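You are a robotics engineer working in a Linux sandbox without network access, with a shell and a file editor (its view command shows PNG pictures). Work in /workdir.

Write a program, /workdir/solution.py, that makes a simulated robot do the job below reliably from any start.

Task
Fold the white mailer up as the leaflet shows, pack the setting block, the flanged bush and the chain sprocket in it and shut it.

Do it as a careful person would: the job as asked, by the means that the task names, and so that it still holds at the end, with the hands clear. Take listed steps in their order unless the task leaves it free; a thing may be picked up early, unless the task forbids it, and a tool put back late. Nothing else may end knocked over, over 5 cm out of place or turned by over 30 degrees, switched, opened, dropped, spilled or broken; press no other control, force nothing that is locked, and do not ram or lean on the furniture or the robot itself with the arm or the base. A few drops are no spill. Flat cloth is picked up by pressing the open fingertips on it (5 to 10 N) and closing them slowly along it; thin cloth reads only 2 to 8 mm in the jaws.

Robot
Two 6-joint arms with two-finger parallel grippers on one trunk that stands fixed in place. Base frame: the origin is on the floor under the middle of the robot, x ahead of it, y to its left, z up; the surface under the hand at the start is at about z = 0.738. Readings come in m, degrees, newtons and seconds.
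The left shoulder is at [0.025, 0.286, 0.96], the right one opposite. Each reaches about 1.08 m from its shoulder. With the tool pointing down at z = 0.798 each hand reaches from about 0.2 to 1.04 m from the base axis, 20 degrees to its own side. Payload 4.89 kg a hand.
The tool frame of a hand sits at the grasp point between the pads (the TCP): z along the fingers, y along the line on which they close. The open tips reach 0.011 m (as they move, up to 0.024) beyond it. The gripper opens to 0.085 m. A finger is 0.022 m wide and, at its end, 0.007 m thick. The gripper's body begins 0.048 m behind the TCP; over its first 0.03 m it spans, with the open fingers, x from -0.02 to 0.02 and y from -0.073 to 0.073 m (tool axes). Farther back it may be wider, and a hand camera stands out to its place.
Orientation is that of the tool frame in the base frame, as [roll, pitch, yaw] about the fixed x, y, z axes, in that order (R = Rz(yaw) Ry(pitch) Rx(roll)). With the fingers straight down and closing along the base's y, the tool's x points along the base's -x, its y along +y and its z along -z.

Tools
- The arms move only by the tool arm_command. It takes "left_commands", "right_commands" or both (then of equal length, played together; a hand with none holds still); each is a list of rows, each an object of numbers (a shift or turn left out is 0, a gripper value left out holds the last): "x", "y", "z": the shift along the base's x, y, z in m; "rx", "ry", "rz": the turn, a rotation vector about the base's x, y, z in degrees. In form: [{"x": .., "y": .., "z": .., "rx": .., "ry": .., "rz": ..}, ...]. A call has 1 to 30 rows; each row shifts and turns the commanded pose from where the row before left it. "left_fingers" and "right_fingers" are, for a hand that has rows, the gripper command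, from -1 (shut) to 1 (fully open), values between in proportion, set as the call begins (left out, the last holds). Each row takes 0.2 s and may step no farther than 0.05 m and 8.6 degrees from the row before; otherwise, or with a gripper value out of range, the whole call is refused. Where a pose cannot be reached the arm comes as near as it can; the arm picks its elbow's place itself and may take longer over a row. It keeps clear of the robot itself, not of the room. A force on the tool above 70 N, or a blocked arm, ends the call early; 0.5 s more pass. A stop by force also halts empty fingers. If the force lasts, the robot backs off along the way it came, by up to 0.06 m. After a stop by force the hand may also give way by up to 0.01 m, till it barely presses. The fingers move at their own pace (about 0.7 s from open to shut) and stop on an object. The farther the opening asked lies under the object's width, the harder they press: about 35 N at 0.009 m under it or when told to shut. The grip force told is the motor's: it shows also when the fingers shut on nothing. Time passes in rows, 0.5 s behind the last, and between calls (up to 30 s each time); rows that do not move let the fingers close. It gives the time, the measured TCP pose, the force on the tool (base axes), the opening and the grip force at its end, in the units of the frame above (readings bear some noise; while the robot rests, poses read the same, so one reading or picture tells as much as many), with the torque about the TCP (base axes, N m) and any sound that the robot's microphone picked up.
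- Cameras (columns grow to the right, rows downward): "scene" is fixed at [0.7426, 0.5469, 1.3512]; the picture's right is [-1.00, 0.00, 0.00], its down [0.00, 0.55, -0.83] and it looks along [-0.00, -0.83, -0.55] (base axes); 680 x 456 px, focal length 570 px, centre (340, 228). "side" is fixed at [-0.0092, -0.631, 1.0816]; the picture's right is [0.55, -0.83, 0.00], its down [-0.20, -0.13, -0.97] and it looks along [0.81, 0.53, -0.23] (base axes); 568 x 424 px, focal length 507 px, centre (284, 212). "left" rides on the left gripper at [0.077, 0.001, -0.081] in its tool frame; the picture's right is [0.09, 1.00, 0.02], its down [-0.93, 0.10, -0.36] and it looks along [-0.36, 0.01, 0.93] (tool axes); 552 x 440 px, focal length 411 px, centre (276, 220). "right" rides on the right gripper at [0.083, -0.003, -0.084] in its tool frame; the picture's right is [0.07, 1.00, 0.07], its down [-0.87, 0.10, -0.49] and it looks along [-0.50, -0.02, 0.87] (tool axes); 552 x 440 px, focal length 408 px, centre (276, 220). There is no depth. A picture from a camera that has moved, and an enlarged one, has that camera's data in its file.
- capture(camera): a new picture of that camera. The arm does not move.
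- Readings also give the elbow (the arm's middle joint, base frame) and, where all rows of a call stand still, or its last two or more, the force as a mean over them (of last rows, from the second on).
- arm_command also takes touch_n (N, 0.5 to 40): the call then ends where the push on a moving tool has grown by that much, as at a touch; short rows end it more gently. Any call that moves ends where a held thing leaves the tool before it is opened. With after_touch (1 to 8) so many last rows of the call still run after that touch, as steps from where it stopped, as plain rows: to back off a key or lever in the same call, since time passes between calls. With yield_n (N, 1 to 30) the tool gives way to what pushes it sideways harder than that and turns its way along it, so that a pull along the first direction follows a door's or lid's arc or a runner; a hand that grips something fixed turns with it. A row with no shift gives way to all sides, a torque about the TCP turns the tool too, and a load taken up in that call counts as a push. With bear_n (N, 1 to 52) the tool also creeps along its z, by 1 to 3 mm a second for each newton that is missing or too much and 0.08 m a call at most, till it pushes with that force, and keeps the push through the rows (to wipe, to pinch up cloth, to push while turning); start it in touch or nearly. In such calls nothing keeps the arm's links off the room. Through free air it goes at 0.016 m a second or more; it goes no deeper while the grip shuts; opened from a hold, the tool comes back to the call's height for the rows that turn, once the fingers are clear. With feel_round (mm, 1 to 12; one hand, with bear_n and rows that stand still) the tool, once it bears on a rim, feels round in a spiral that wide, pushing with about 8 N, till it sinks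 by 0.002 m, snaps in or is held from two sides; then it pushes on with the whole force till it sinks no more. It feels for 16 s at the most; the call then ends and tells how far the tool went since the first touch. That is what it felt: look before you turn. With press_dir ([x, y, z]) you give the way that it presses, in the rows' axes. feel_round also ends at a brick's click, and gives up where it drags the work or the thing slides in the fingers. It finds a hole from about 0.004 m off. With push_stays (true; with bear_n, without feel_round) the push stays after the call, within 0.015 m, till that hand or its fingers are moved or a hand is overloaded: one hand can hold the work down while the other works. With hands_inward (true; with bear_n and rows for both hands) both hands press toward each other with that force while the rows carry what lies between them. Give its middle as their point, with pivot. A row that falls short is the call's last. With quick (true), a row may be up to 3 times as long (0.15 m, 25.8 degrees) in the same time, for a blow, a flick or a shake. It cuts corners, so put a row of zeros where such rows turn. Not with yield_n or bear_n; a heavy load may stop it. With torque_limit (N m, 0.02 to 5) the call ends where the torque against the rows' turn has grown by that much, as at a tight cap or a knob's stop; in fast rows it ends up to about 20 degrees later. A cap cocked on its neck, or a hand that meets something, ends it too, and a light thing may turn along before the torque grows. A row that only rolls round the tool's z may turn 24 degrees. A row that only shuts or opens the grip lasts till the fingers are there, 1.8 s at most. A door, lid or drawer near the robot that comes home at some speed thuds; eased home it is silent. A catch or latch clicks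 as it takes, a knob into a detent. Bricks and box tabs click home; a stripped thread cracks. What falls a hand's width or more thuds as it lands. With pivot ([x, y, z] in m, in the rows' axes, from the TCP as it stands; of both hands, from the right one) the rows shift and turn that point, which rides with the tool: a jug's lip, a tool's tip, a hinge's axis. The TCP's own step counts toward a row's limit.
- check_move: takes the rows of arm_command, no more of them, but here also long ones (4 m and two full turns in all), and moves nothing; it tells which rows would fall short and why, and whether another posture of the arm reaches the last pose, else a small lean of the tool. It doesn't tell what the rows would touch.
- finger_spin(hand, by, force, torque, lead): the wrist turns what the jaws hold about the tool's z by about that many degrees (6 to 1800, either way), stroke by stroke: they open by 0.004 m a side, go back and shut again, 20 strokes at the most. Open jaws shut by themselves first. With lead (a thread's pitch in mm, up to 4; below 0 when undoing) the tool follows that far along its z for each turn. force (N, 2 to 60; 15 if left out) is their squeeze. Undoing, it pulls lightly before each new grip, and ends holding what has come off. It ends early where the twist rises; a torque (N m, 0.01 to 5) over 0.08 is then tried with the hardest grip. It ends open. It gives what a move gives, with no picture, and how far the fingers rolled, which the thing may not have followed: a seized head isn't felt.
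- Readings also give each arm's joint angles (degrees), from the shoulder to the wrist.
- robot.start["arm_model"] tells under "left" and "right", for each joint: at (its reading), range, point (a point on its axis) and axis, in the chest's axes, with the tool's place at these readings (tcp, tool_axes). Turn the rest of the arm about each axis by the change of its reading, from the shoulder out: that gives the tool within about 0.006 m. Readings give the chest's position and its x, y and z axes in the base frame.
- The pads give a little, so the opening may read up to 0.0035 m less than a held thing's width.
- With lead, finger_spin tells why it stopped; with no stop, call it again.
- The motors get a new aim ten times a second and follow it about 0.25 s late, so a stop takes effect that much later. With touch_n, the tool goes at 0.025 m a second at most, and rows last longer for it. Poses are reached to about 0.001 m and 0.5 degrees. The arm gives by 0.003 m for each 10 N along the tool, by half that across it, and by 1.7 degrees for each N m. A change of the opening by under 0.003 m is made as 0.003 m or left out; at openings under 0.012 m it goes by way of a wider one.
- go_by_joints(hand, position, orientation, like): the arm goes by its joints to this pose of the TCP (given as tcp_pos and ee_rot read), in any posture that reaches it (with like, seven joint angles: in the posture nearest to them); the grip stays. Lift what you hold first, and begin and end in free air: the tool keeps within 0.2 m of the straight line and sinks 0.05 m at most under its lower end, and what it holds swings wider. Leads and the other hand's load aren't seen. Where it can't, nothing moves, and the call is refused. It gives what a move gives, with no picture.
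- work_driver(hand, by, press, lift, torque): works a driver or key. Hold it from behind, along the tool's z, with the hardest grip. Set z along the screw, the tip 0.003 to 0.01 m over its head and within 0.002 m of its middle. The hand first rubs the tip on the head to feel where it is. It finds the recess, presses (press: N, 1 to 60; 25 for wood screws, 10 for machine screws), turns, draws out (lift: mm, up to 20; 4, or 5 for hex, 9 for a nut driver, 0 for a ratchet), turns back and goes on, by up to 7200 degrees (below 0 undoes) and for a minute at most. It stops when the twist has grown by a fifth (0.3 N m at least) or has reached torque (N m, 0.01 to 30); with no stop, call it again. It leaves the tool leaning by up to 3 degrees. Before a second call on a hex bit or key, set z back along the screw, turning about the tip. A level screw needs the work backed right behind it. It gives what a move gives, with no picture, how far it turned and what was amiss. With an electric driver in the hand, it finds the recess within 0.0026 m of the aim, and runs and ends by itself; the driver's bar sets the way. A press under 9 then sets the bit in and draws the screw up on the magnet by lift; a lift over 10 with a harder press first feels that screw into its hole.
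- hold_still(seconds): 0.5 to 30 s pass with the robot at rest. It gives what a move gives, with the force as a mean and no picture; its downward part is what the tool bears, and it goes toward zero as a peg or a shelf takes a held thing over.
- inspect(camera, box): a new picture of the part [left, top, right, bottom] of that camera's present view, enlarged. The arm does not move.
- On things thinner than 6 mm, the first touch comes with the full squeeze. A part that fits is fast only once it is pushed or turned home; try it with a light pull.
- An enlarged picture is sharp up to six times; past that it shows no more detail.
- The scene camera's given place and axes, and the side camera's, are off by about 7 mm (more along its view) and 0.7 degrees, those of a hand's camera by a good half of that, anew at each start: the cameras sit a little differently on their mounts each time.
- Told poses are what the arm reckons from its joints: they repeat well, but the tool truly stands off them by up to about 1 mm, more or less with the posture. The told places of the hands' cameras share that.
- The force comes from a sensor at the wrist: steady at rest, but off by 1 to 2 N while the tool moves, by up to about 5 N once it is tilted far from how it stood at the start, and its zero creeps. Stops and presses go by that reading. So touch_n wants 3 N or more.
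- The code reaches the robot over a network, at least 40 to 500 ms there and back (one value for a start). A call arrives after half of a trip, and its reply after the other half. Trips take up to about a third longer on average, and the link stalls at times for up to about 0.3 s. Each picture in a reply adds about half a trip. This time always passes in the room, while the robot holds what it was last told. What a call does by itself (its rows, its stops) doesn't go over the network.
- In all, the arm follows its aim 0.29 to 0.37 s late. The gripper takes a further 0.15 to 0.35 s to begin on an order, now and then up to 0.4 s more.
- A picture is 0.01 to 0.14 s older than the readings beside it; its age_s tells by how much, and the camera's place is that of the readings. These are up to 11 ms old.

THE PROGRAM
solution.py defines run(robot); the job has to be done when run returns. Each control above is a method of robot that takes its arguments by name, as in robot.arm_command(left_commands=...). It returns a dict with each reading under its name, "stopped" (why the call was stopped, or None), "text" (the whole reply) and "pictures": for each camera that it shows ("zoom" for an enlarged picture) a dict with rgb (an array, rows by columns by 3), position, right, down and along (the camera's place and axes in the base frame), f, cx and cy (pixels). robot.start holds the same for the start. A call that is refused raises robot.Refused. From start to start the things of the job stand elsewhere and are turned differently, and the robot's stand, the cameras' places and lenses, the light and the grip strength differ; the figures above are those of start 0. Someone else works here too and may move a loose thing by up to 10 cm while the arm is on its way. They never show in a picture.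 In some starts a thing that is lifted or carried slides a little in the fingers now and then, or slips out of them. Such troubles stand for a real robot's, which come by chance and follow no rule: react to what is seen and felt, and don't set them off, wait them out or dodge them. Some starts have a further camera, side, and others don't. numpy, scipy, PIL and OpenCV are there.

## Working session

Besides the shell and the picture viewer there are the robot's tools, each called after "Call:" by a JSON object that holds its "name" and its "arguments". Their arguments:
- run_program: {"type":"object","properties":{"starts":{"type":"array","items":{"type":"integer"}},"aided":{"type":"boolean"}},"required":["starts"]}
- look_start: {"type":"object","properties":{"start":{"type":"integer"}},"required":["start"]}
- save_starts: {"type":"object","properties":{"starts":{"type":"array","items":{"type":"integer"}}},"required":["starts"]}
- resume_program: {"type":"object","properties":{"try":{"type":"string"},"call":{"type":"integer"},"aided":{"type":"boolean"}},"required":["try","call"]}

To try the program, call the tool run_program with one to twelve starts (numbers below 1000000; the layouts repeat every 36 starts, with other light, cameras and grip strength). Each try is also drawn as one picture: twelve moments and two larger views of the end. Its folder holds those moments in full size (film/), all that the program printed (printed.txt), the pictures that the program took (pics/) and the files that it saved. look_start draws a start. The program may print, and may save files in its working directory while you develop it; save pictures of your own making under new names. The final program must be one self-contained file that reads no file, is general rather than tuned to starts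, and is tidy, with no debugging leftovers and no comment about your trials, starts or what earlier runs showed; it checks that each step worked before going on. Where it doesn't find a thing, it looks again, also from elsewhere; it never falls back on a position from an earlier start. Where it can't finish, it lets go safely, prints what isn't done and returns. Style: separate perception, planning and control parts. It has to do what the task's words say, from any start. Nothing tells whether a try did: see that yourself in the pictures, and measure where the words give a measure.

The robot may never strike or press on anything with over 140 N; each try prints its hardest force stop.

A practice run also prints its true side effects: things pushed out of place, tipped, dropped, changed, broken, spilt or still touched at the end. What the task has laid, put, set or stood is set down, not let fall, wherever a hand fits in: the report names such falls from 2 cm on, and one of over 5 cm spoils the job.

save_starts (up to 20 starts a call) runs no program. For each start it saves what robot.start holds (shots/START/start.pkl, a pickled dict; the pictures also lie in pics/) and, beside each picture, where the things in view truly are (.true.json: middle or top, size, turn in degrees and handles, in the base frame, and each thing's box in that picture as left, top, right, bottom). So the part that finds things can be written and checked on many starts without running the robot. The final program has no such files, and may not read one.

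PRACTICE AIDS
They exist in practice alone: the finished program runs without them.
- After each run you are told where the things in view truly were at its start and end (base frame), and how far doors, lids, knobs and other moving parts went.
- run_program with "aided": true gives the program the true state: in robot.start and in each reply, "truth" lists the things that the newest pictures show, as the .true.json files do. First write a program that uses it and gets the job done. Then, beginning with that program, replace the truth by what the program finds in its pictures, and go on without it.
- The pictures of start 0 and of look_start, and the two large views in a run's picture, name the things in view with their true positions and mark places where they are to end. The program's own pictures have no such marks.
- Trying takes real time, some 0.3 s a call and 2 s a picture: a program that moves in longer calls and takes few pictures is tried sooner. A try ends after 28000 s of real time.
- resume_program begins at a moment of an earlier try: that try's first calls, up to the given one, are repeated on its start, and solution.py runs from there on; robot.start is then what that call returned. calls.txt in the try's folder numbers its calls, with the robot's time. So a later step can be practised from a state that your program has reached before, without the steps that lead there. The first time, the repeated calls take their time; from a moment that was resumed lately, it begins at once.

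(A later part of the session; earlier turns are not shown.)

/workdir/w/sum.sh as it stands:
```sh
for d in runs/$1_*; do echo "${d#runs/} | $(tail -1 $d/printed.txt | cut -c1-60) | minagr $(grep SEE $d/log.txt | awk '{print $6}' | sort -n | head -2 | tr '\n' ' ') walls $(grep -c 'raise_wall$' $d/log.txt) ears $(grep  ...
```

Call:
{"name": "run_program", "arguments": {"starts": [445,451,452,454,455,457,458,460,461,463,464,466]}}

```text
start 445: the program ran to its end; ended at 1073 s after 487 calls; force stops 0; side effects: none; picture: runs/074_start445/film.png
truly, at the start (base frame, m): white mailer middle [0.792, 0.178, 0.742], turned -95.0 degrees; setting block middle [0.895, 0.413, 0.751], turned 4.0 degrees; white mailer inside top [0.796, 0.177, 0.744], turned -95.0 degrees; flanged bush middle [0.71, 0.4, 0.75], turned 99.0 degrees; chain sprocket middle [0.975, -0.293, 0.75], turned 103.0 degrees; white mailer left front ear middle [0.727, 0.286, 0.742], turned to -0.0 degrees (shut 90.0, open 0.0); white mailer right front ear middle [0.708, 0.083, 0.742], turned to -0.0 degrees (shut 90.0, open 0.0); white mailer right inner wall middle [0.777, 0.016, 0.742], turned to 0.0 degrees (shut 90.0, open 0.0); white mailer front wall middle [0.717, 0.185, 0.742], turned to 0.0 degrees (shut 90.0, open 0.0); white mailer right wall top middle [0.779, 0.042, 0.742], turned to -0.0 degrees (shut 90.0, open 0.0); white mailer right outer wall middle [0.782, 0.07, 0.742], turned to -0.0 degrees (shut 90.0, open 0.0); white mailer left wall top middle [0.805, 0.313, 0.742], turned to -0.0 degrees (shut 90.0, open 0.0); white mailer left inner wall middle [0.807, 0.34, 0.742], turned to 0.0 degrees (shut 90.0, open 0.0); white mailer left outer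 wall middle [0.802, 0.285, 0.742], turned to -0.0 degrees (shut 90.0, open 0.0); white mailer right back ear middle [0.857, 0.069, 0.742], turned to 0.0 degrees (shut 90.0, open 0.0); white mailer left back ear middle [0.876, 0.272, 0.742], turned to 0.0 degrees (shut 90.0, open 0.0)
truly, at the end (base frame, m): white mailer middle [0.709, 0.009, 0.742], turned -88.0 degrees; setting block middle [0.689, -0.004, 0.754], turned 92.0 degrees; white mailer inside top [0.713, 0.009, 0.744], turned -88.0 degrees; flanged bush middle [0.736, -0.02, 0.753], turned 102.0 degrees; chain sprocket middle [0.732, 0.044, 0.753], turned 96.0 degrees
truly, parts that move: white mailer left front ear turns from 90 (shut) to 0 (open) degrees: -0 at the start, -2.9 to 169.9 on the way, 89.4 at the end; white mailer right front ear turns from 90 (shut) to 0 (open) degrees: -0 at the start, -5.8 to 166.9 on the way, 89.4 at the end; white mailer right inner wall turns from 90 (shut) to 0 (open) degrees: 0 at the start, 0 to 109.8 on the way, 85.2 at the end; white mailer front wall turns from 90 (shut) to 0 (open) degrees: 0 at the start, 0 to 137.6 on the way, 89.3 at the end; white mailer right wall top turns from 90 (shut) to 0 (open) degrees: -0 at the start, -0 to 99.2 on the way, 93.9 at the end; white mailer right outer wall turns from 90 (shut) to 0 (open) degrees: -0 at the start, -0.6 to 90.4 on the way, 89.4 at the end; white mailer left wall top turns from 90 (shut) to 0 (open) degrees: -0 at the start, -0 to 99 on the way, 93.2 at the end; white mailer left inner wall turns from 90 (shut) to 0 (open) degrees: 0 at the start, 0 to 109.5 on the way, 85.9 at the end
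The mailer is folded, packed and shut.

start 451: the program ran to its end; ended at 1060 s after 489 calls; force stops 0; side effects: none; picture: runs/074_start451/film.png
truly, at the start (base frame, m): white mailer middle [0.752, 0.075, 0.743], turned -107.0 degrees; setting block middle [0.764, 0.295, 0.751], turned -156.0 degrees; white mailer inside top [0.756, 0.074, 0.745], turned -107.0 degrees; flanged bush middle [0.833, 0.307, 0.753], turned 165.0 degrees; chain sprocket middle [0.807, -0.352, 0.751], turned 132.0 degrees; white mailer left front ear middle [0.71, 0.194, 0.743], turned to -0.0 degrees (shut 90.0, open 0.0); white mailer front wall middle [0.68, 0.097, 0.743], turned to 0.0 degrees (shut 90.0, open 0.0); white mailer left inner wall middle [0.799, 0.231, 0.743], turned to 0.0 degrees (shut 90.0, open 0.0); white mailer left wall top middle [0.791, 0.205, 0.743], turned to -0.0 degrees (shut 90.0, open 0.0); white mailer left outer wall middle [0.783, 0.179, 0.743], turned to -0.0 degrees (shut 90.0, open 0.0); white mailer right inner wall middle [0.706, -0.081, 0.743], turned to 0.0 degrees (shut 90.0, open 0.0); white mailer right front ear middle [0.652, -0.001, 0.743], turned to -0.0 degrees (shut 90.0, open 0.0); white mailer right wall top middle [0.714, -0.055, 0.743], turned to -0.0 degrees (shut 90.0, open 0.0); white mailer right outer wall middle [0.721, -0.028, 0.743], turned to -0.0 degrees (shut 90.0, open 0.0); white mailer left back ear middle [0.853, 0.152, 0.743], turned to 0.0 degrees (shut 90.0, open 0.0); white mailer right back ear middle [0.795, -0.044, 0.743], turned to 0.0 degrees (shut 90.0, open 0.0)
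truly, at the end (base frame, m): white mailer middle [0.675, 0.008, 0.743], turned -83.0 degrees; setting block middle [0.655, -0.008, 0.754], turned -83.0 degrees; white mailer inside top [0.679, 0.008, 0.745], turned -83.0 degrees; flanged bush middle [0.702, -0.019, 0.755], turned 180.0 degrees; chain sprocket middle [0.693, 0.043, 0.754], turned 133.0 degrees
truly, parts that move: white mailer left front ear turns from 90 (shut) to 0 (open) degrees: -0 at the start, -3 to 165.7 on the way, 89.4 at the end; white mailer front wall turns from 90 (shut) to 0 (open) degrees: 0 at the start, 0 to 137.2 on the way, 89.3 at the end; white mailer left inner wall turns from 90 (shut) to 0 (open) degrees: 0 at the start, 0 to 109.1 on the way, 85.6 at the end; white mailer left wall top turns from 90 (shut) to 0 (open) degrees: -0 at the start, -0 to 98.2 on the way, 93.5 at the end; white mailer left outer wall turns from 90 (shut) to 0 (open) degrees: -0 at the start, -1.7 to 90.4 on the way, 89.4 at the end; white mailer right inner wall turns from 90 (shut) to 0 (open) degrees: 0 at the start, 0 to 108.8 on the way, 85.1 at the end; white mailer right front ear turns from 90 (shut) to 0 (open) degrees: -0 at the start, -4.6 to 166.7 on the way, 89.4 at the end; white mailer right wall top turns from 90 (shut) to 0 (open) degrees: -0 at the start, -0.1 to 99.4 on the way, 94.1 at the end
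The mailer is folded, packed and shut.

start 452: the program ran to its end; ended at 1135 s after 500 calls; force stops 0; side effects: none; picture: runs/074_start452/film.png
truly, at the start (base frame, m): white mailer middle [0.736, 0.183, 0.733], turned -59.0 degrees; setting block middle [0.837, 0.511, 0.742], turned 116.0 degrees; white mailer inside top [0.74, 0.185, 0.735], turned -59.0 degrees; flanged bush middle [0.836, -0.073, 0.742], turned -37.0 degrees; chain sprocket middle [0.766, 0.415, 0.741], turned 106.0 degrees; white mailer right front ear middle [0.724, 0.057, 0.733], turned to -0.0 degrees (shut 90.0, open 0.0); white mailer front wall middle [0.671, 0.145, 0.733], turned to 0.0 degrees (shut 90.0, open 0.0); white mailer left inner wall middle [0.653, 0.323, 0.733], turned to 0.0 degrees (shut 90.0, open 0.0); white mailer right inner wall middle [0.819, 0.043, 0.733], turned to 0.0 degrees (shut 90.0, open 0.0); white mailer right wall top middle [0.806, 0.067, 0.733], turned to -0.0 degrees (shut 90.0, open 0.0); white mailer left wall top middle [0.667, 0.3, 0.733], turned to -0.0 degrees (shut 90.0, open 0.0); white mailer right outer wall middle [0.791, 0.091, 0.733], turned to -0.0 degrees (shut 90.0, open 0.0); white mailer left outer wall middle [0.681, 0.276, 0.733], turned to -0.0 degrees (shut 90.0, open 0.0); white mailer left back ear middle [0.748, 0.309, 0.733], turned to 0.0 degrees (shut 90.0, open 0.0); white mailer left front ear middle [0.62, 0.233, 0.733], turned to -0.0 degrees (shut 90.0, open 0.0); white mailer left lid wing middle [0.821, 0.338, 0.733], turned to 0.0 degrees (shut 90.0, open 0.0)
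truly, at the end (base frame, m): white mailer middle [0.722, 0.02, 0.733], turned -78.0 degrees; setting block middle [0.703, 0.002, 0.745], turned 102.0 degrees; white mailer inside top [0.726, 0.02, 0.735], turned -78.0 degrees; flanged bush middle [0.752, -0.005, 0.745], turned -41.0 degrees; chain sprocket middle [0.736, 0.056, 0.744], turned 118.0 degrees
truly, parts that move: white mailer right front ear turns from 90 (shut) to 0 (open) degrees: -0 at the start, -5 to 172 on the way, 89.4 at the end; white mailer front wall turns from 90 (shut) to 0 (open) degrees: 0 at the start, 0 to 137.4 on the way, 89.3 at the end; white mailer left inner wall turns from 90 (shut) to 0 (open) degrees: 0 at the start, 0 to 109.3 on the way, 85.9 at the end; white mailer right inner wall turns from 90 (shut) to 0 (open) degrees: 0 at the start, 0 to 109.5 on the way, 85.1 at the end; white mailer right wall top turns from 90 (shut) to 0 (open) degrees: -0 at the start, -0 to 99.4 on the way, 94.1 at the end; white mailer left wall top turns from 90 (shut) to 0 (open) degrees: -0 at the start, -0 to 96.1 on the way, 93.2 at the end; white mailer right outer wall turns from 90 (shut) to 0 (open) degrees: -0 at the start, -0.6 to 90.5 on the way, 89.4 at the end; white mailer left outer wall turns from 90 (shut) to 0 (open) degrees: -0 at the start, -1.6 to 90.5 on the way, 89.4 at the end
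The mailer is folded, packed and shut.

start 454: the program ran to its end; ended at 1004 s after 481 calls; force stops 0; side effects: none; picture: runs/074_start454/film.png
truly, at the start (base frame, m): white mailer middle [0.782, 0.045, 0.75], turned -4.0 degrees; setting block middle [0.743, 0.463, 0.757], turned -24.0 degrees; white mailer inside top [0.782, 0.049, 0.751], turned -4.0 degrees; flanged bush middle [0.633, 0.412, 0.759], turned -75.0 degrees; chain sprocket middle [0.914, -0.101, 0.758], turned -53.0 degrees; white mailer left lid wing middle [0.704, 0.203, 0.75], turned to 0.0 degrees (shut 90.0, open 0.0); white mailer left front ear middle [0.675, -0.022, 0.75], turned to -0.0 degrees (shut 90.0, open 0.0); white mailer left inner wall middle [0.62, 0.057, 0.75], turned to -0.0 degrees (shut 90.0, open 0.0); white mailer tuck flap middle [0.798, 0.266, 0.75], turned to -0.0 degrees (shut 90.0, open 0.0); white mailer left wall top middle [0.647, 0.055, 0.75], turned to -0.0 degrees (shut 90.0, open 0.0); white mailer left back ear middle [0.686, 0.127, 0.75], turned to 0.0 degrees (shut 90.0, open 0.0); white mailer left outer wall middle [0.674, 0.053, 0.75], turned to -0.0 degrees (shut 90.0, open 0.0); white mailer lid middle [0.793, 0.195, 0.75], turned to -0.0 degrees (shut 90.0, open 0.0); white mailer front wall middle [0.777, -0.03, 0.75], turned to 0.0 degrees (shut 90.0, open 0.0); white mailer back wall middle [0.788, 0.121, 0.75], turned to -0.0 degrees (shut 90.0, open 0.0); white mailer right lid wing middle [0.882, 0.19, 0.75], turned to 0.0 degrees (shut 90.0, open 0.0)
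truly, at the end (base frame, m): white mailer middle [0.689, 0.018, 0.75], turned -80.0 degrees; setting block middle [0.67, 0.002, 0.76], turned -80.0 degrees; white mailer inside top [0.693, 0.019, 0.751], turned -80.0 degrees; flanged bush middle [0.718, -0.008, 0.762], turned -65.0 degrees; chain sprocket middle [0.706, 0.055, 0.761], turned -62.0 degrees
truly, parts that move: white mailer left lid wing turns from 90 (shut) to 0 (open) degrees: 0 at the start, -3.4 to 152.7 on the way, 91.4 at the end; white mailer left front ear turns from 90 (shut) to 0 (open) degrees: -0 at the start, -2.6 to 172 on the way, 89.4 at the end; white mailer left inner wall turns from 90 (shut) to 0 (open) degrees: -0 at the start, -0 to 109.5 on the way, 86.2 at the end; white mailer tuck flap turns from 90 (shut) to 0 (open) degrees: -0 at the start, -0 to 98 on the way, 87.9 at the end; white mailer left wall top turns from 90 (shut) to 0 (open) degrees: -0 at the start, -0 to 98.6 on the way, 93 at the end; white mailer left back ear turns from 90 (shut) to 0 (open) degrees: 0 at the start, -4.4 to 172 on the way, 89.4 at the end; white mailer left outer wall turns from 90 (shut) to 0 (open) degrees: -0 at the start, -1.7 to 90.6 on the way, 89.4 at the end; white mailer lid turns from 90 (shut) to 0 (open) degrees: -0 at the start, -0.4 to 91.5 on the way, 91.5 at the end
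The mailer is folded, packed and shut.

start 455: the program ran to its end; ended at 813 s after 395 calls; force stops 0; side effects: none; picture: runs/074_start455/film.png
truly, at the start (base frame, m): white mailer middle [0.774, 0.074, 0.741], turned -5.0 degrees; setting block middle [0.929, -0.208, 0.75], turned 1.0 degrees; white mailer inside top [0.775, 0.078, 0.743], turned -5.0 degrees; flanged bush middle [0.61, 0.241, 0.749], turned 19.0 degrees; chain sprocket middle [0.665, 0.29, 0.749], turned -125.0 degrees; white mailer left lid wing middle [0.698, 0.232, 0.741], turned to 0.0 degrees (shut 90.0, open 0.0); white mailer tuck flap middle [0.793, 0.294, 0.741], turned to -0.0 degrees (shut 90.0, open 0.0); white mailer lid middle [0.787, 0.224, 0.741], turned to -0.0 degrees (shut 90.0, open 0.0); white mailer left back ear middle [0.679, 0.157, 0.741], turned to 0.0 degrees (shut 90.0, open 0.0); white mailer left front ear middle [0.666, 0.008, 0.741], turned to -0.0 degrees (shut 90.0, open 0.0); white mailer back wall middle [0.781, 0.15, 0.741], turned to -0.0 degrees (shut 90.0, open 0.0); white mailer left wall top middle [0.639, 0.085, 0.741], turned to -0.0 degrees (shut 90.0, open 0.0); white mailer left outer wall middle [0.667, 0.083, 0.741], turned to -0.0 degrees (shut 90.0, open 0.0); white mailer left inner wall middle [0.612, 0.087, 0.741], turned to -0.0 degrees (shut 90.0, open 0.0); white mailer right lid wing middle [0.876, 0.217, 0.741], turned to 0.0 degrees (shut 90.0, open 0.0); white mailer front wall middle [0.768, -0.002, 0.741], turned to 0.0 degrees (shut 90.0, open 0.0)
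truly, at the end (base frame, m): white mailer middle [0.681, 0.016, 0.741], turned -79.0 degrees; setting block middle [0.929, -0.208, 0.75], turned 1.0 degrees; white mailer inside top [0.685, 0.017, 0.743], turned -79.0 degrees; flanged bush middle [0.75, 0.394, 0.749], turned 19.0 degrees; chain sprocket middle [0.657, 0.149, 0.749], turned -111.0 degrees; white mailer left lid wing middle [0.716, 0.114, 0.841], turned to -0.1 degrees (shut 90.0, open 0.0); white mailer tuck flap middle [0.734, 0.026, 0.911], turned to 0.0 degrees (shut 90.0, open 0.0); white mailer left wall top middle [0.666, 0.095, 0.79], turned to 93.0 degrees (shut 90.0, open 0.0); white mailer lid middle [0.733, 0.026, 0.84], turned to -0.1 degrees (shut 90.0, open 0.0); white mailer left outer wall middle [0.665, 0.098, 0.766], turned to 89.4 degrees (shut 90.0, open 0.0); white mailer left inner wall middle [0.667, 0.091, 0.766], turned to 86.2 degrees (shut 90.0, open 0.0); white mailer left front ear middle [0.637, 0.089, 0.765], turned to 89.4 degrees (shut 90.0, open 0.0); white mailer left back ear middle [0.695, 0.1, 0.765], turned to 89.4 degrees (shut 90.0, open 0.0); white mailer front wall middle [0.63, 0.006, 0.765], turned to 89.4 degrees (shut 90.0, open 0.0); white mailer back wall middle [0.732, 0.026, 0.766], turned to 89.4 degrees (shut 90.0, open 0.0); white mailer right lid wing middle [0.749, -0.062, 0.841], turned to 0.0 degrees (shut 90.0, open 0.0)
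truly, parts that move: white mailer left lid wing turns from 90 (shut) to 0 (open) degrees: 0 at the start, -3.4 to 0 on the way, -0.1 at the end; white mailer tuck flap turns from 90 (shut) to 0 (open) degrees: -0 at the start, -0 to -0 on the way, 0 at the end; white mailer lid turns from 90 (shut) to 0 (open) degrees: -0 at the start, -0.1 to 2 on the way, -0.1 at the end; white mailer left back ear turns from 90 (shut) to 0 (open) degrees: 0 at the start, -4.7 to 165.8 on the way, 89.4 at the end; white mailer left front ear turns from 90 (shut) to 0 (open) degrees: -0 at the start, -3.1 to 167.1 on the way, 89.4 at the end; white mailer back wall turns from 90 (shut) to 0 (open) degrees: -0 at the start, -0 to 137.1 on the way, 89.4 at the end; white mailer left wall top turns from 90 (shut) to 0 (open) degrees: -0 at the start, -0 to 98 on the way, 93 at the end; white mailer left outer wall turns from 90 (shut) to 0 (open) degrees: -0 at the start, -1.8 to 90.5 on the way, 89.4 at the end
at call 391 ['pack']
Stopped: the chain sprocket could not be packed. Not done: pack the parts; fold the lid's wings and flap; shut the lid.

start 457: the program ran to its end; ended at 1143 s after 495 calls; force stops 0; side effects: none; picture: runs/074_start457/film.png
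truly, at the start (base frame, m): white mailer middle [0.713, -0.022, 0.741], turned -85.0 degrees; setting block middle [0.789, 0.254, 0.75], turned -113.0 degrees; white mailer inside top [0.717, -0.022, 0.743], turned -85.0 degrees; flanged bush middle [0.926, -0.166, 0.749], turned 179.0 degrees; chain sprocket middle [0.857, 0.243, 0.749], turned 57.0 degrees; white mailer right front ear middle [0.648, -0.131, 0.741], turned to -0.0 degrees (shut 90.0, open 0.0); white mailer front wall middle [0.638, -0.029, 0.741], turned to 0.0 degrees (shut 90.0, open 0.0); white mailer right outer wall middle [0.723, -0.13, 0.741], turned to -0.0 degrees (shut 90.0, open 0.0); white mailer right wall top middle [0.726, -0.157, 0.741], turned to -0.0 degrees (shut 90.0, open 0.0); white mailer right inner wall middle [0.728, -0.184, 0.741], turned to 0.0 degrees (shut 90.0, open 0.0); white mailer left front ear middle [0.63, 0.073, 0.741], turned to -0.0 degrees (shut 90.0, open 0.0); white mailer right back ear middle [0.797, -0.117, 0.741], turned to 0.0 degrees (shut 90.0, open 0.0); white mailer left inner wall middle [0.699, 0.14, 0.741], turned to 0.0 degrees (shut 90.0, open 0.0); white mailer back wall middle [0.789, -0.015, 0.741], turned to -0.0 degrees (shut 90.0, open 0.0); white mailer left outer wall middle [0.704, 0.085, 0.741], turned to -0.0 degrees (shut 90.0, open 0.0); white mailer left wall top middle [0.701, 0.113, 0.741], turned to -0.0 degrees (shut 90.0, open 0.0)
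truly, at the end (base frame, m): white mailer middle [0.691, 0.013, 0.741], turned -79.0 degrees; setting block middle [0.673, -0.004, 0.753], turned -78.0 degrees; white mailer inside top [0.695, 0.014, 0.743], turned -79.0 degrees; flanged bush middle [0.723, -0.013, 0.752], turned 173.0 degrees; chain sprocket middle [0.708, 0.05, 0.752], turned 82.0 degrees
truly, parts that move: white mailer right front ear turns from 90 (shut) to 0 (open) degrees: -0 at the start, -6.4 to 172 on the way, 89.4 at the end; white mailer front wall turns from 90 (shut) to 0 (open) degrees: 0 at the start, -0.1 to 137.9 on the way, 89.3 at the end; white mailer right outer wall turns from 90 (shut) to 0 (open) degrees: -0 at the start, -0.7 to 90.5 on the way, 89.4 at the end; white mailer right wall top turns from 90 (shut) to 0 (open) degrees: -0 at the start, -0 to 99.5 on the way, 94.2 at the end; white mailer right inner wall turns from 90 (shut) to 0 (open) degrees: 0 at the start, 0 to 110.4 on the way, 85 at the end; white mailer left front ear turns from 90 (shut) to 0 (open) degrees: -0 at the start, -3.1 to 172 on the way, 89.4 at the end; white mailer right back ear turns from 90 (shut) to 0 (open) degrees: 0 at the start, -1.3 to 163.6 on the way, 89.4 at the end; white mailer left inner wall turns from 90 (shut) to 0 (open) degrees: 0 at the start, 0 to 108.8 on the way, 85.9 at the end
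The mailer is folded, packed and shut.

start 458: the program ran to its end; ended at 1086 s after 493 calls; force stops 0; side effects: none; picture: runs/074_start458/film.png
truly, at the start (base frame, m): white mailer middle [0.766, -0.077, 0.738], turned -122.0 degrees; setting block middle [0.675, -0.434, 0.745], turned 96.0 degrees; white mailer inside top [0.769, -0.079, 0.739], turned -122.0 degrees; flanged bush middle [0.977, 0.169, 0.747], turned -156.0 degrees; chain sprocket middle [0.933, 0.104, 0.746], turned 64.0 degrees; white mailer left front ear middle [0.757, 0.05, 0.738], turned to -0.0 degrees (shut 90.0, open 0.0); white mailer left inner wall middle [0.852, 0.062, 0.738], turned to 0.0 degrees (shut 90.0, open 0.0); white mailer right inner wall middle [0.68, -0.215, 0.738], turned to 0.0 degrees (shut 90.0, open 0.0); white mailer left wall top middle [0.838, 0.039, 0.738], turned to -0.0 degrees (shut 90.0, open 0.0); white mailer right wall top middle [0.694, -0.192, 0.738], turned to -0.0 degrees (shut 90.0, open 0.0); white mailer left outer wall middle [0.823, 0.015, 0.738], turned to -0.0 degrees (shut 90.0, open 0.0); white mailer front wall middle [0.702, -0.036, 0.738], turned to 0.0 degrees (shut 90.0, open 0.0); white mailer right front ear middle [0.649, -0.124, 0.738], turned to -0.0 degrees (shut 90.0, open 0.0); white mailer right outer wall middle [0.709, -0.168, 0.738], turned to -0.0 degrees (shut 90.0, open 0.0); white mailer right back ear middle [0.775, -0.203, 0.738], turned to 0.0 degrees (shut 90.0, open 0.0)
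truly, at the end (base frame, m): white mailer middle [0.711, -0.01, 0.738], turned -101.0 degrees; setting block middle [0.69, -0.018, 0.748], turned 78.0 degrees; white mailer inside top [0.715, -0.011, 0.739], turned -101.0 degrees; flanged bush middle [0.728, -0.044, 0.749], turned -152.0 degrees; chain sprocket middle [0.738, 0.017, 0.749], turned 72.0 degrees
truly, parts that move: white mailer left front ear turns from 90 (shut) to 0 (open) degrees: -0 at the start, -6.5 to 172 on the way, 89.4 at the end; white mailer left inner wall turns from 90 (shut) to 0 (open) degrees: 0 at the start, 0 to 110.5 on the way, 85.3 at the end; white mailer right inner wall turns from 90 (shut) to 0 (open) degrees: 0 at the start, 0 to 109.7 on the way, 85.9 at the end; white mailer left wall top turns from 90 (shut) to 0 (open) degrees: -0 at the start, -0 to 99.3 on the way, 93.8 at the end; white mailer right wall top turns from 90 (shut) to 0 (open) degrees: -0 at the start, -0 to 98.2 on the way, 93.3 at the end; white mailer left outer wall turns from 90 (shut) to 0 (open) degrees: -0 at the start, -0.7 to 90.4 on the way, 89.4 at the end; white mailer front wall turns from 90 (shut) to 0 (open) degrees: 0 at the start, -0.1 to 137.9 on the way, 89.3 at the end; white mailer right front ear turns from 90 (shut) to 0 (open) degrees: -0 at the start, -3.2 to 166.8 on the way, 89.4 at the end
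The mailer is folded, packed and shut.

start 460: the program ran to its end; ended at 1114 s after 516 calls; force stops 0; side effects: none; picture: runs/074_start460/film.png
truly, at the start (base frame, m): white mailer middle [0.739, -0.076, 0.746], turned -87.0 degrees; setting block middle [0.897, 0.148, 0.754], turned -17.0 degrees; white mailer inside top [0.743, -0.076, 0.747], turned -87.0 degrees; flanged bush middle [0.927, -0.371, 0.754], turned -156.0 degrees; chain sprocket middle [0.758, 0.278, 0.755], turned 176.0 degrees; white mailer right front ear middle [0.669, -0.182, 0.746], turned to -0.0 degrees (shut 90.0, open 0.0); white mailer right inner wall middle [0.747, -0.239, 0.746], turned to 0.0 degrees (shut 90.0, open 0.0); white mailer right wall top middle [0.746, -0.212, 0.746], turned to -0.0 degrees (shut 90.0, open 0.0); white mailer right outer wall middle [0.744, -0.184, 0.746], turned to -0.0 degrees (shut 90.0, open 0.0); white mailer front wall middle [0.663, -0.08, 0.746], turned to 0.0 degrees (shut 90.0, open 0.0); white mailer left inner wall middle [0.73, 0.086, 0.746], turned to 0.0 degrees (shut 90.0, open 0.0); white mailer left front ear middle [0.659, 0.022, 0.746], turned to -0.0 degrees (shut 90.0, open 0.0); white mailer left wall top middle [0.731, 0.06, 0.746], turned to -0.0 degrees (shut 90.0, open 0.0); white mailer right back ear middle [0.818, -0.174, 0.746], turned to 0.0 degrees (shut 90.0, open 0.0); white mailer left outer wall middle [0.733, 0.032, 0.746], turned to -0.0 degrees (shut 90.0, open 0.0)
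truly, at the end (base frame, m): white mailer middle [0.679, -0.017, 0.746], turned -102.0 degrees; setting block middle [0.655, -0.025, 0.757], turned -103.0 degrees; white mailer inside top [0.683, -0.018, 0.747], turned -102.0 degrees; flanged bush middle [0.698, -0.052, 0.757], turned -171.0 degrees; chain sprocket middle [0.71, 0.01, 0.757], turned 171.0 degrees
truly, parts that move: white mailer right front ear turns from 90 (shut) to 0 (open) degrees: -0 at the start, -2.9 to 170.8 on the way, 89.4 at the end; white mailer right inner wall turns from 90 (shut) to 0 (open) degrees: 0 at the start, 0 to 108.6 on the way, 86.1 at the end; white mailer right wall top turns from 90 (shut) to 0 (open) degrees: -0 at the start, -0.1 to 98.7 on the way, 93.1 at the end; white mailer right outer wall turns from 90 (shut) to 0 (open) degrees: -0 at the start, -1.9 to 90.6 on the way, 89.4 at the end; white mailer front wall turns from 90 (shut) to 0 (open) degrees: 0 at the start, -0.1 to 137.7 on the way, 89.3 at the end; white mailer left inner wall turns from 90 (shut) to 0 (open) degrees: 0 at the start, 0 to 109.4 on the way, 85.1 at the end; white mailer left front ear turns from 90 (shut) to 0 (open) degrees: -0 at the start, -6 to 167.2 on the way, 89.4 at the end; white mailer left wall top turns from 90 (shut) to 0 (open) degrees: -0 at the start, -0 to 99.3 on the way, 94.1 at the end
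The mailer is folded, packed and shut.

start 461: the program ran to its end; ended at 1065 s after 500 calls; force stops 0; side effects: none; picture: runs/074_start461/film.png
truly, at the start (base frame, m): white mailer middle [0.712, -0.044, 0.742], turned -122.0 degrees; setting block middle [0.727, -0.377, 0.75], turned -103.0 degrees; white mailer inside top [0.716, -0.046, 0.743], turned -122.0 degrees; flanged bush middle [0.851, 0.269, 0.751], turned -122.0 degrees; chain sprocket middle [0.868, 0.175, 0.749], turned -158.0 degrees; white mailer right inner wall middle [0.626, -0.183, 0.742], turned to 0.0 degrees (shut 90.0, open 0.0); white mailer right wall top middle [0.641, -0.16, 0.742], turned to -0.0 degrees (shut 90.0, open 0.0); white mailer left front ear middle [0.703, 0.082, 0.742], turned to -0.0 degrees (shut 90.0, open 0.0); white mailer right outer wall middle [0.655, -0.136, 0.742], turned to -0.0 degrees (shut 90.0, open 0.0); white mailer right back ear middle [0.722, -0.17, 0.742], turned to 0.0 degrees (shut 90.0, open 0.0); white mailer left inner wall middle [0.799, 0.094, 0.742], turned to 0.0 degrees (shut 90.0, open 0.0); white mailer left wall top middle [0.784, 0.071, 0.742], turned to -0.0 degrees (shut 90.0, open 0.0); white mailer right front ear middle [0.595, -0.091, 0.742], turned to -0.0 degrees (shut 90.0, open 0.0); white mailer right lid wing middle [0.794, -0.2, 0.742], turned to 0.0 degrees (shut 90.0, open 0.0); white mailer left outer wall middle [0.77, 0.047, 0.742], turned to -0.0 degrees (shut 90.0, open 0.0); white mailer front wall middle [0.648, -0.004, 0.742], turned to 0.0 degrees (shut 90.0, open 0.0)
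truly, at the end (base frame, m): white mailer middle [0.7, -0.018, 0.742], turned -105.0 degrees; setting block middle [0.674, -0.024, 0.753], turned -104.0 degrees; white mailer inside top [0.704, -0.019, 0.743], turned -105.0 degrees; flanged bush middle [0.716, -0.054, 0.754], turned -129.0 degrees; chain sprocket middle [0.73, 0.007, 0.752], turned -60.0 degrees
truly, parts that move: white mailer right inner wall turns from 90 (shut) to 0 (open) degrees: 0 at the start, 0 to 110.2 on the way, 87.2 at the end; white mailer right wall top turns from 90 (shut) to 0 (open) degrees: -0 at the start, -0 to 98.7 on the way, 91.9 at the end; white mailer left front ear turns from 90 (shut) to 0 (open) degrees: -0 at the start, -6.9 to 166.5 on the way, 89.4 at the end; white mailer right outer wall turns from 90 (shut) to 0 (open) degrees: -0 at the start, -2.1 to 90.5 on the way, 89.4 at the end; white mailer right back ear turns from 90 (shut) to 0 (open) degrees: 0 at the start, -4.9 to 166.7 on the way, 89.4 at the end; white mailer left inner wall turns from 90 (shut) to 0 (open) degrees: 0 at the start, 0 to 109.9 on the way, 84.9 at the end; white mailer left wall top turns from 90 (shut) to 0 (open) degrees: -0 at the start, -0.1 to 99.3 on the way, 94.2 at the end; white mailer right front ear turns from 90 (shut) to 0 (open) degrees: -0 at the start, -3.4 to 164.8 on the way, 89.4 at the end
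The mailer is folded, packed and shut.

start 463: the program ran to its end; ended at 1132 s after 513 calls; force stops 0; side effects: none; picture: runs/074_start463/film.png
truly, at the start (base frame, m): white mailer middle [0.795, -0.048, 0.749], turned 95.0 degrees; setting block middle [0.812, -0.287, 0.757], turned 179.0 degrees; white mailer inside top [0.791, -0.048, 0.75], turned 95.0 degrees; flanged bush middle [0.759, 0.303, 0.757], turned -160.0 degrees; chain sprocket middle [0.817, 0.186, 0.757], turned 33.0 degrees; white mailer left lid wing middle [0.652, -0.149, 0.749], turned to 0.0 degrees (shut 90.0, open 0.0); white mailer tuck flap middle [0.575, -0.066, 0.749], turned to -0.0 degrees (shut 90.0, open 0.0); white mailer left back ear middle [0.729, -0.155, 0.749], turned to 0.0 degrees (shut 90.0, open 0.0); white mailer lid middle [0.645, -0.06, 0.749], turned to -0.0 degrees (shut 90.0, open 0.0); white mailer right lid wing middle [0.637, 0.029, 0.749], turned to 0.0 degrees (shut 90.0, open 0.0); white mailer left inner wall middle [0.809, -0.21, 0.749], turned to 0.0 degrees (shut 90.0, open 0.0); white mailer right back ear middle [0.712, 0.048, 0.749], turned to 0.0 degrees (shut 90.0, open 0.0); white mailer back wall middle [0.719, -0.054, 0.749], turned to -0.0 degrees (shut 90.0, open 0.0); white mailer left wall top middle [0.807, -0.183, 0.749], turned to -0.0 degrees (shut 90.0, open 0.0); white mailer left outer wall middle [0.804, -0.155, 0.749], turned to -0.0 degrees (shut 90.0, open 0.0); white mailer right inner wall middle [0.782, 0.115, 0.749], turned to 0.0 degrees (shut 90.0, open 0.0)
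truly, at the end (base frame, m): white mailer middle [0.661, 0.0, 0.749], turned -93.0 degrees; setting block middle [0.639, -0.012, 0.76], turned 86.0 degrees; white mailer inside top [0.665, -0.001, 0.75], turned -93.0 degrees; flanged bush middle [0.685, -0.032, 0.76], turned -158.0 degrees; chain sprocket middle [0.687, 0.031, 0.76], turned 43.0 degrees
truly, parts that move: white mailer left lid wing turns from 90 (shut) to 0 (open) degrees: 0 at the start, 0 to 153.2 on the way, 91.7 at the end; white mailer tuck flap turns from 90 (shut) to 0 (open) degrees: -0 at the start, -0 to 97.4 on the way, 87.9 at the end; white mailer left back ear turns from 90 (shut) to 0 (open) degrees: 0 at the start, -1.2 to 163.7 on the way, 89.4 at the end; white mailer lid turns from 90 (shut) to 0 (open) degrees: -0 at the start, -0.9 to 91.5 on the way, 91.5 at the end; white mailer right lid wing turns from 90 (shut) to 0 (open) degrees: 0 at the start, -3.6 to 155 on the way, 92.9 at the end; white mailer left inner wall turns from 90 (shut) to 0 (open) degrees: 0 at the start, 0 to 110.4 on the way, 85.7 at the end; white mailer right back ear turns from 90 (shut) to 0 (open) degrees: 0 at the start, -6.4 to 166.7 on the way, 89.4 at the end; white mailer back wall turns from 90 (shut) to 0 (open) degrees: -0 at the start, -0 to 137.8 on the way, 91.2 at the end
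The mailer is folded, packed and shut.

start 464: the program ran to its end; ended at 1203 s after 514 calls; force stops 1, the hardest at 96 N; side effects: none; picture: runs/074_start464/film.png
truly, at the start (base frame, m): white mailer middle [0.756, 0.122, 0.747], turned -114.0 degrees; setting block middle [0.786, 0.423, 0.756], turned 156.0 degrees; white mailer inside top [0.76, 0.12, 0.749], turned -114.0 degrees; flanged bush middle [0.912, -0.095, 0.756], turned 121.0 degrees; chain sprocket middle [0.676, 0.319, 0.756], turned 37.0 degrees; white mailer right inner wall middle [0.691, -0.027, 0.747], turned to 0.0 degrees (shut 90.0, open 0.0); white mailer right wall top middle [0.701, -0.003, 0.747], turned to -0.0 degrees (shut 90.0, open 0.0); white mailer left front ear middle [0.729, 0.245, 0.747], turned to -0.0 degrees (shut 90.0, open 0.0); white mailer right front ear middle [0.647, 0.058, 0.747], turned to -0.0 degrees (shut 90.0, open 0.0); white mailer right outer wall middle [0.713, 0.023, 0.747], turned to -0.0 degrees (shut 90.0, open 0.0); white mailer left inner wall middle [0.822, 0.271, 0.747], turned to 0.0 degrees (shut 90.0, open 0.0); white mailer left wall top middle [0.811, 0.246, 0.747], turned to -0.0 degrees (shut 90.0, open 0.0); white mailer right back ear middle [0.783, -0.002, 0.747], turned to 0.0 degrees (shut 90.0, open 0.0); white mailer left outer wall middle [0.8, 0.221, 0.747], turned to -0.0 degrees (shut 90.0, open 0.0); white mailer front wall middle [0.687, 0.152, 0.747], turned to 0.0 degrees (shut 90.0, open 0.0); white mailer right lid wing middle [0.859, -0.021, 0.747], turned to 0.0 degrees (shut 90.0, open 0.0)
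truly, at the end (base frame, m): white mailer middle [0.703, 0.019, 0.747], turned -80.0 degrees; setting block middle [0.682, 0.001, 0.759], turned 100.0 degrees; white mailer inside top [0.707, 0.02, 0.749], turned -80.0 degrees; flanged bush middle [0.731, -0.006, 0.758], turned 116.0 degrees; chain sprocket middle [0.719, 0.055, 0.758], turned 50.0 degrees
truly, parts that move: white mailer right inner wall turns from 90 (shut) to 0 (open) degrees: 0 at the start, 0 to 109.1 on the way, 85.1 at the end; white mailer right wall top turns from 90 (shut) to 0 (open) degrees: -0 at the start, -0 to 99.5 on the way, 94.1 at the end; white mailer left front ear turns from 90 (shut) to 0 (open) degrees: -0 at the start, -2.7 to 166.1 on the way, 89.4 at the end; white mailer right front ear turns from 90 (shut) to 0 (open) degrees: -0 at the start, -5.8 to 166.5 on the way, 89.4 at the end; white mailer right outer wall turns from 90 (shut) to 0 (open) degrees: -0 at the start, -0.6 to 90.5 on the way, 89.4 at the end; white mailer left inner wall turns from 90 (shut) to 0 (open) degrees: 0 at the start, 0 to 109.7 on the way, 87.6 at the end; white mailer left wall top turns from 90 (shut) to 0 (open) degrees: -0 at the start, -0.1 to 98.3 on the way, 91.6 at the end; white mailer right back ear turns from 90 (shut) to 0 (open) degrees: 0 at the start, -1.2 to 172 on the way, 89.4 at the end
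The mailer is folded, packed and shut.

start 466: the program ran to its end; ended at 1136 s after 507 calls; force stops 0; side effects: none; picture: runs/074_start466/film.png
truly, at the start (base frame, m): white mailer middle [0.782, -0.126, 0.74], turned 51.0 degrees; setting block middle [0.888, 0.163, 0.748], turned -70.0 degrees; white mailer inside top [0.779, -0.123, 0.741], turned 51.0 degrees; flanged bush middle [0.776, -0.431, 0.749], turned -149.0 degrees; chain sprocket middle [0.898, 0.242, 0.748], turned 108.0 degrees; white mailer left inner wall middle [0.68, -0.253, 0.74], turned to 0.0 degrees (shut 90.0, open 0.0); white mailer left wall top middle [0.697, -0.232, 0.74], turned to -0.0 degrees (shut 90.0, open 0.0); white mailer left outer wall middle [0.715, -0.21, 0.74], turned to -0.0 degrees (shut 90.0, open 0.0); white mailer left front ear middle [0.777, -0.252, 0.74], turned to -0.0 degrees (shut 90.0, open 0.0); white mailer left back ear middle [0.66, -0.159, 0.74], turned to 0.0 degrees (shut 90.0, open 0.0); white mailer tuck flap middle [0.609, 0.013, 0.74], turned to -0.0 degrees (shut 90.0, open 0.0); white mailer left lid wing middle [0.608, -0.101, 0.74], turned to 0.0 degrees (shut 90.0, open 0.0); white mailer front wall middle [0.841, -0.173, 0.74], turned to 0.0 degrees (shut 90.0, open 0.0); white mailer right lid wing middle [0.72, 0.039, 0.74], turned to 0.0 degrees (shut 90.0, open 0.0); white mailer back wall middle [0.723, -0.078, 0.74], turned to -0.0 degrees (shut 90.0, open 0.0); white mailer lid middle [0.665, -0.032, 0.74], turned to -0.0 degrees (shut 90.0, open 0.0)
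truly, at the end (base frame, m): white mailer middle [0.686, -0.009, 0.74], turned -98.0 degrees; setting block middle [0.664, -0.019, 0.751], turned -98.0 degrees; white mailer inside top [0.69, -0.009, 0.741], turned -98.0 degrees; flanged bush middle [0.705, -0.041, 0.751], turned -156.0 degrees; chain sprocket middle [0.714, 0.021, 0.751], turned 113.0 degrees
truly, parts that move: white mailer left inner wall turns from 90 (shut) to 0 (open) degrees: 0 at the start, 0 to 109.4 on the way, 85 at the end; white mailer left wall top turns from 90 (shut) to 0 (open) degrees: -0 at the start, -0.1 to 99.3 on the way, 94.2 at the end; white mailer left outer wall turns from 90 (shut) to 0 (open) degrees: -0 at the start, -0.6 to 90.5 on the way, 89.4 at the end; white mailer left front ear turns from 90 (shut) to 0 (open) degrees: -0 at the start, -5.4 to 172 on the way, 89.4 at the end; white mailer left back ear turns from 90 (shut) to 0 (open) degrees: 0 at the start, -1.2 to 164.6 on the way, 89.4 at the end; white mailer tuck flap turns from 90 (shut) to 0 (open) degrees: -0 at the start, -0.1 to 97.8 on the way, 87.9 at the end; white mailer left lid wing turns from 90 (shut) to 0 (open) degrees: 0 at the start, 0 to 153.8 on the way, 92.1 at the end; white mailer front wall turns from 90 (shut) to 0 (open) degrees: 0 at the start, -0.1 to 137.5 on the way, 89.3 at the end
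The mailer is folded, packed and shut.
```

```bash
cd /workdir; sh w/sum.sh 074 | cut -d'|' -f1,3; grep -A200 "STEP pack" runs/074_start455/log.txt | grep -v " observe " | head -42 | cut -c1-165; grep -B3 -A2 "passed its" runs/074_start464/log.txt | cut -c1-330; grep "passed its" runs/0[56]*/log.txt | cut -c1-260
```

```text
074_start445 | minagr 0.90 0.90  walls 2 ears 4 clicks 2 wings 2 press 1 miss 0 slip 0 stop 0 calF 0
074_start451 | minagr 0.91 0.93  walls 2 ears 4 clicks 2 wings 2 press 1 miss 0 slip 0 stop 0 calF 0
074_start452 | minagr 0.90 0.90  walls 2 ears 4 clicks 2 wings 2 press 1 miss 0 slip 0 stop 0 calF 0
074_start454 | minagr 0.91 0.92  walls 2 ears 4 clicks 2 wings 2 press 1 miss 0 slip 0 stop 0 calF 0
074_start455 | minagr 0.94 0.95  walls 2 ears 4 clicks 2 wings 0 press 0 miss 0 slip 1 stop 0 calF 0
074_start457 | minagr 0.91 0.91  walls 2 ears 4 clicks 2 wings 2 press 1 miss 0 slip 0 stop 0 calF 0
074_start458 | minagr 0.87 0.88  walls 2 ears 4 clicks 2 wings 2 press 1 miss 0 slip 0 stop 0 calF 0
074_start460 | minagr 0.90 0.91  walls 2 ears 4 clicks 2 wings 2 press 1 miss 0 slip 0 stop 0 calF 0
074_start461 | minagr 0.87 0.89  walls 2 ears 4 clicks 2 wings 2 press 1 miss 0 slip 0 stop 0 calF 0
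074_start463 | minagr 0.84 0.87  walls 2 ears 4 clicks 2 wings 2 press 1 miss 0 slip 0 stop 0 calF 0
074_start464 | minagr 0.91 0.91  walls 2 ears 4 clicks 2 wings 2 press 1 miss 0 slip 0 stop 1 calF 0
074_start466 | minagr 0.85 0.91  walls 2 ears 4 clicks 2 wings 2 press 1 miss 0 slip 0 stop 0 calF 0
STEP pack call 341
   342 721.0 rest r [ 405.6 -242.1  327.4] e[ 0.2 -0.4 -0.2] F[-0.4  0.6 -0.4] w0.0
SEE #60 call 346 agr 0.95 [681.6  15.9 739. ] -79.0 front=89 back=90 lid=-1
   347 728.8 take l [-151.4   -2.3  238.9] e[-0.1  0.  -0.1] F[ 0.9 -0.6 -0.4] w0.0
   348 732.3 take l [-366.9    5.4  239.5] e[0.5 0.1 0.5] F[ 0.3 -0.8 -0.6] w52.5
   349 734.1 take l [-368.1    5.6  112. ] e[-0.6  0.3 -0.2] F[ 0.8 -0.6 -0.3] w52.5
PART #61 chain sprocket True [650.4 376.1 739. ] 0 1.0
   351 735.9 approach l [-361.3   24.9   52.1] e[ 0.2 -0.2  0.7] F[ 0.  -1.  -0.1] w52.5
PART #62 chain sprocket True [649.9 376.1 739. ] 0 1.0
   353 737.5 approach l [-359.5   31.1   32.1] e[ 0.3 -0.1 -0.6] F[ 0.1 -0.4 -0.9] w52.5
   354 739.3 take touch_n l [-357.7   39.3    8.8] e[-0.1 -0.1 -0.4] F[ 1.  -0.9 -0.1] w52.5
   355 741.6 take l [-357.7   39.2    8.7] e[-0.2 -0.2 -0.5] F[ 1.1 -0.6  0.1] w28.5
   356 742.6 carry_in l [-357.8   39.3   38.2] e[-0.2 -0.1 -0.9] F[ 0.1 -0.7 -1.6] w28.5
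   357 744.9 carry_in l [-214.8    1.    40. ] e[ 0.2 -0.2  0.7] F[-0.1 -0.4 -1.2] w28.5
   358 746.8 carry_in l [-75.2   1.   78. ] e[-42.5 -20.3  10.8] F[-0.1 -0.8 -0.3] w0.0 !! stopped in row 6 (left hand): the held thing left the tool; the commanded 
   359 748.0 lose l [-75.2   1.  118.1] e[-0.1 -0.   0.2] F[ 0.1 -0.6 -0.5] w0.0
   360 749.8 look_for l [-75.4   1.  238.8] e[-0.2 -0.  -0.2] F[ 0.3 -0.5 -0.8] w0.0
   361 752.1 look_for l [-95.8 -15.7 238.9] e[-0.   0.1 -0.1] F[ 0.4  0.  -0.1] w0.0
   362 753.3 look_for l [-96.2 -15.7 194.5] e[-0.4  0.1  0.2] F[ 0.7 -0.2  0.4] w0.0
PART #63 chain sprocket True [656.7 148.7 739. ] 0 1.08
SEE #65 call 367 agr 0.96 [681.6  16.2 739. ] -79.0 front=89 back=90 lid=-2
SEE #67 call 371 agr 0.95 [681.5  15.7 739. ] -79.1 front=89 back=90 lid=-1
SEE #69 call 375 agr 0.95 [681.7  15.9 739. ] -79.1 front=89 back=90 lid=-1
SEE #71 call 379 agr 0.95 [681.5  16.  739. ] -79.1 front=89 back=90 lid=-1
SEE #73 call 383 agr 0.95 [681.8  15.9 739. ] -79.0 front=89 back=90 lid=-2
SEE #75 call 387 agr 0.95 [681.4  16.1 739. ] -79.0 front=90 back=89 lid=-0
SEE #77 call 391 agr 0.95 [681.6  16.  739. ] -79.0 front=90 back=89 lid=-1
Traceback (most recent call last):
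  File "solution.py", line 2126, in g
    try: f()
         ~^^
  File "solution.py", line 1927, in pack
    raise Trouble(f"the {part.name} could not be packed")
<run_path>.Trouble: the chain sprocket could not be packed

   392 802.6 withdraw l [-151.9   -2.6  177.2] e[-0.1 -0.1  0.1] F[ 0.5 -1.   0.6] w9.9
   393 807.0 withdraw touch_n l [-188.9   -4.6  258.1] e[ 0.3  0.2 -0.4] F[ 0.5 -1.   0.2] w9.9
   394 808.2 withdraw r [ 405.8 -242.5  327.3] e[0.1 0.1 0. ] F[-0.8  0.3 -0.4] w9.9
   395 812.7 withdraw touch_n r [ 405.6 -242.8  416.8] e[ 0.1 -0.1 -0.2] F[-0.7  0.3 -0.2] w9.9
BENCH [601.   0. 739.] 10.8
   285 678.7 roll_over l [-84.2  -8.1  22.5] e[ 0.2 -0.7  0.2] F[ 1.4 -0.4  3.1] w50.4
   286 680.6 seat_tab l [-79.7  -7.   19.2] e[ 0.3 -1.   0.2] F[ 0.5 -0.4  2.8] w30.8
   287 682.6 seat_tab l [-80.1  -6.6  21.1] e[-0.1 -0.6  1.1] F[-0.   0.3  3.4] w9.7
   288 683.7 seat_tab l [-80.3  -6.8  20.8] e[-0.3 -0.9 -1.2] F[-0.4  1.7 -0.4] w9.7 !! stopped in row 2 (left hand): the force on the tool passed its limit at 96 N (the readings are from after the stop); the commanded pose is now the measured one
   289 685.6 seat_tab touch_n l [-79.6  -6.1  21.6] e[ 0.4 -0.1 -0.4] F[-2.   1.2 -1.5] w9.7
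   290 686.9 seat_tab l [-79.9  -5.9  20.5] e[0.1 0.1 0.1] F[-1.1  1.3 -0.2] w9.7
runs/053_start28/log.txt:   335 667.2 roll_side l [-213.8  -41.3    0.5] e[-82.  -34.1 -71.2] F[-0.8 -4.  -1.4] w4.4 !! stopped in row 3 (left hand): the force on the tool passed its limit at 141 N (the readings are from after the stop); the commanded pose is 
runs/053_start28/log.txt:<run_path>.Trouble: stopped in row 3 (left hand): the force on the tool passed its limit at 141 N (the readings are from after the stop); the commanded pose is now the measured one
runs/059_start58/log.txt:   243 565.0 seat_tab l [-80.3  -7.3  19.6] e[-0.3 -1.3  0.5] F[-0.4  1.7  0.7] w9.3 !! stopped in row 2 (left hand): the force on the tool passed its limit at 70 N (the readings are from after the stop); the commanded pose is now the 
runs/059_start58/log.txt:<run_path>.Trouble: stopped in row 2 (left hand): the force on the tool passed its limit at 70 N (the readings are from after the stop); the commanded pose is now the measured one
runs/060_start66/log.txt:   284 646.5 roll_over l [-78.7  -7.4  60.6] e[ 5.8  0.  38.6] F[0.2 0.  1.3] w49.6 !! stopped in row 13 (right hand): the force on the tool passed its limit at 70 N (the readings are from after the stop); the commanded pose is now the
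runs/060_start71/log.txt:   309 727.1 seat_tab r [80.  -7.6 22.3] e[-0.  -1.6  0.3] F[-0.1  0.5  0.5] w9.2 !! stopped in row 3 (right hand): the force on the tool passed its limit at 70 N (the readings are from after the stop); the commanded pose is now the me
```

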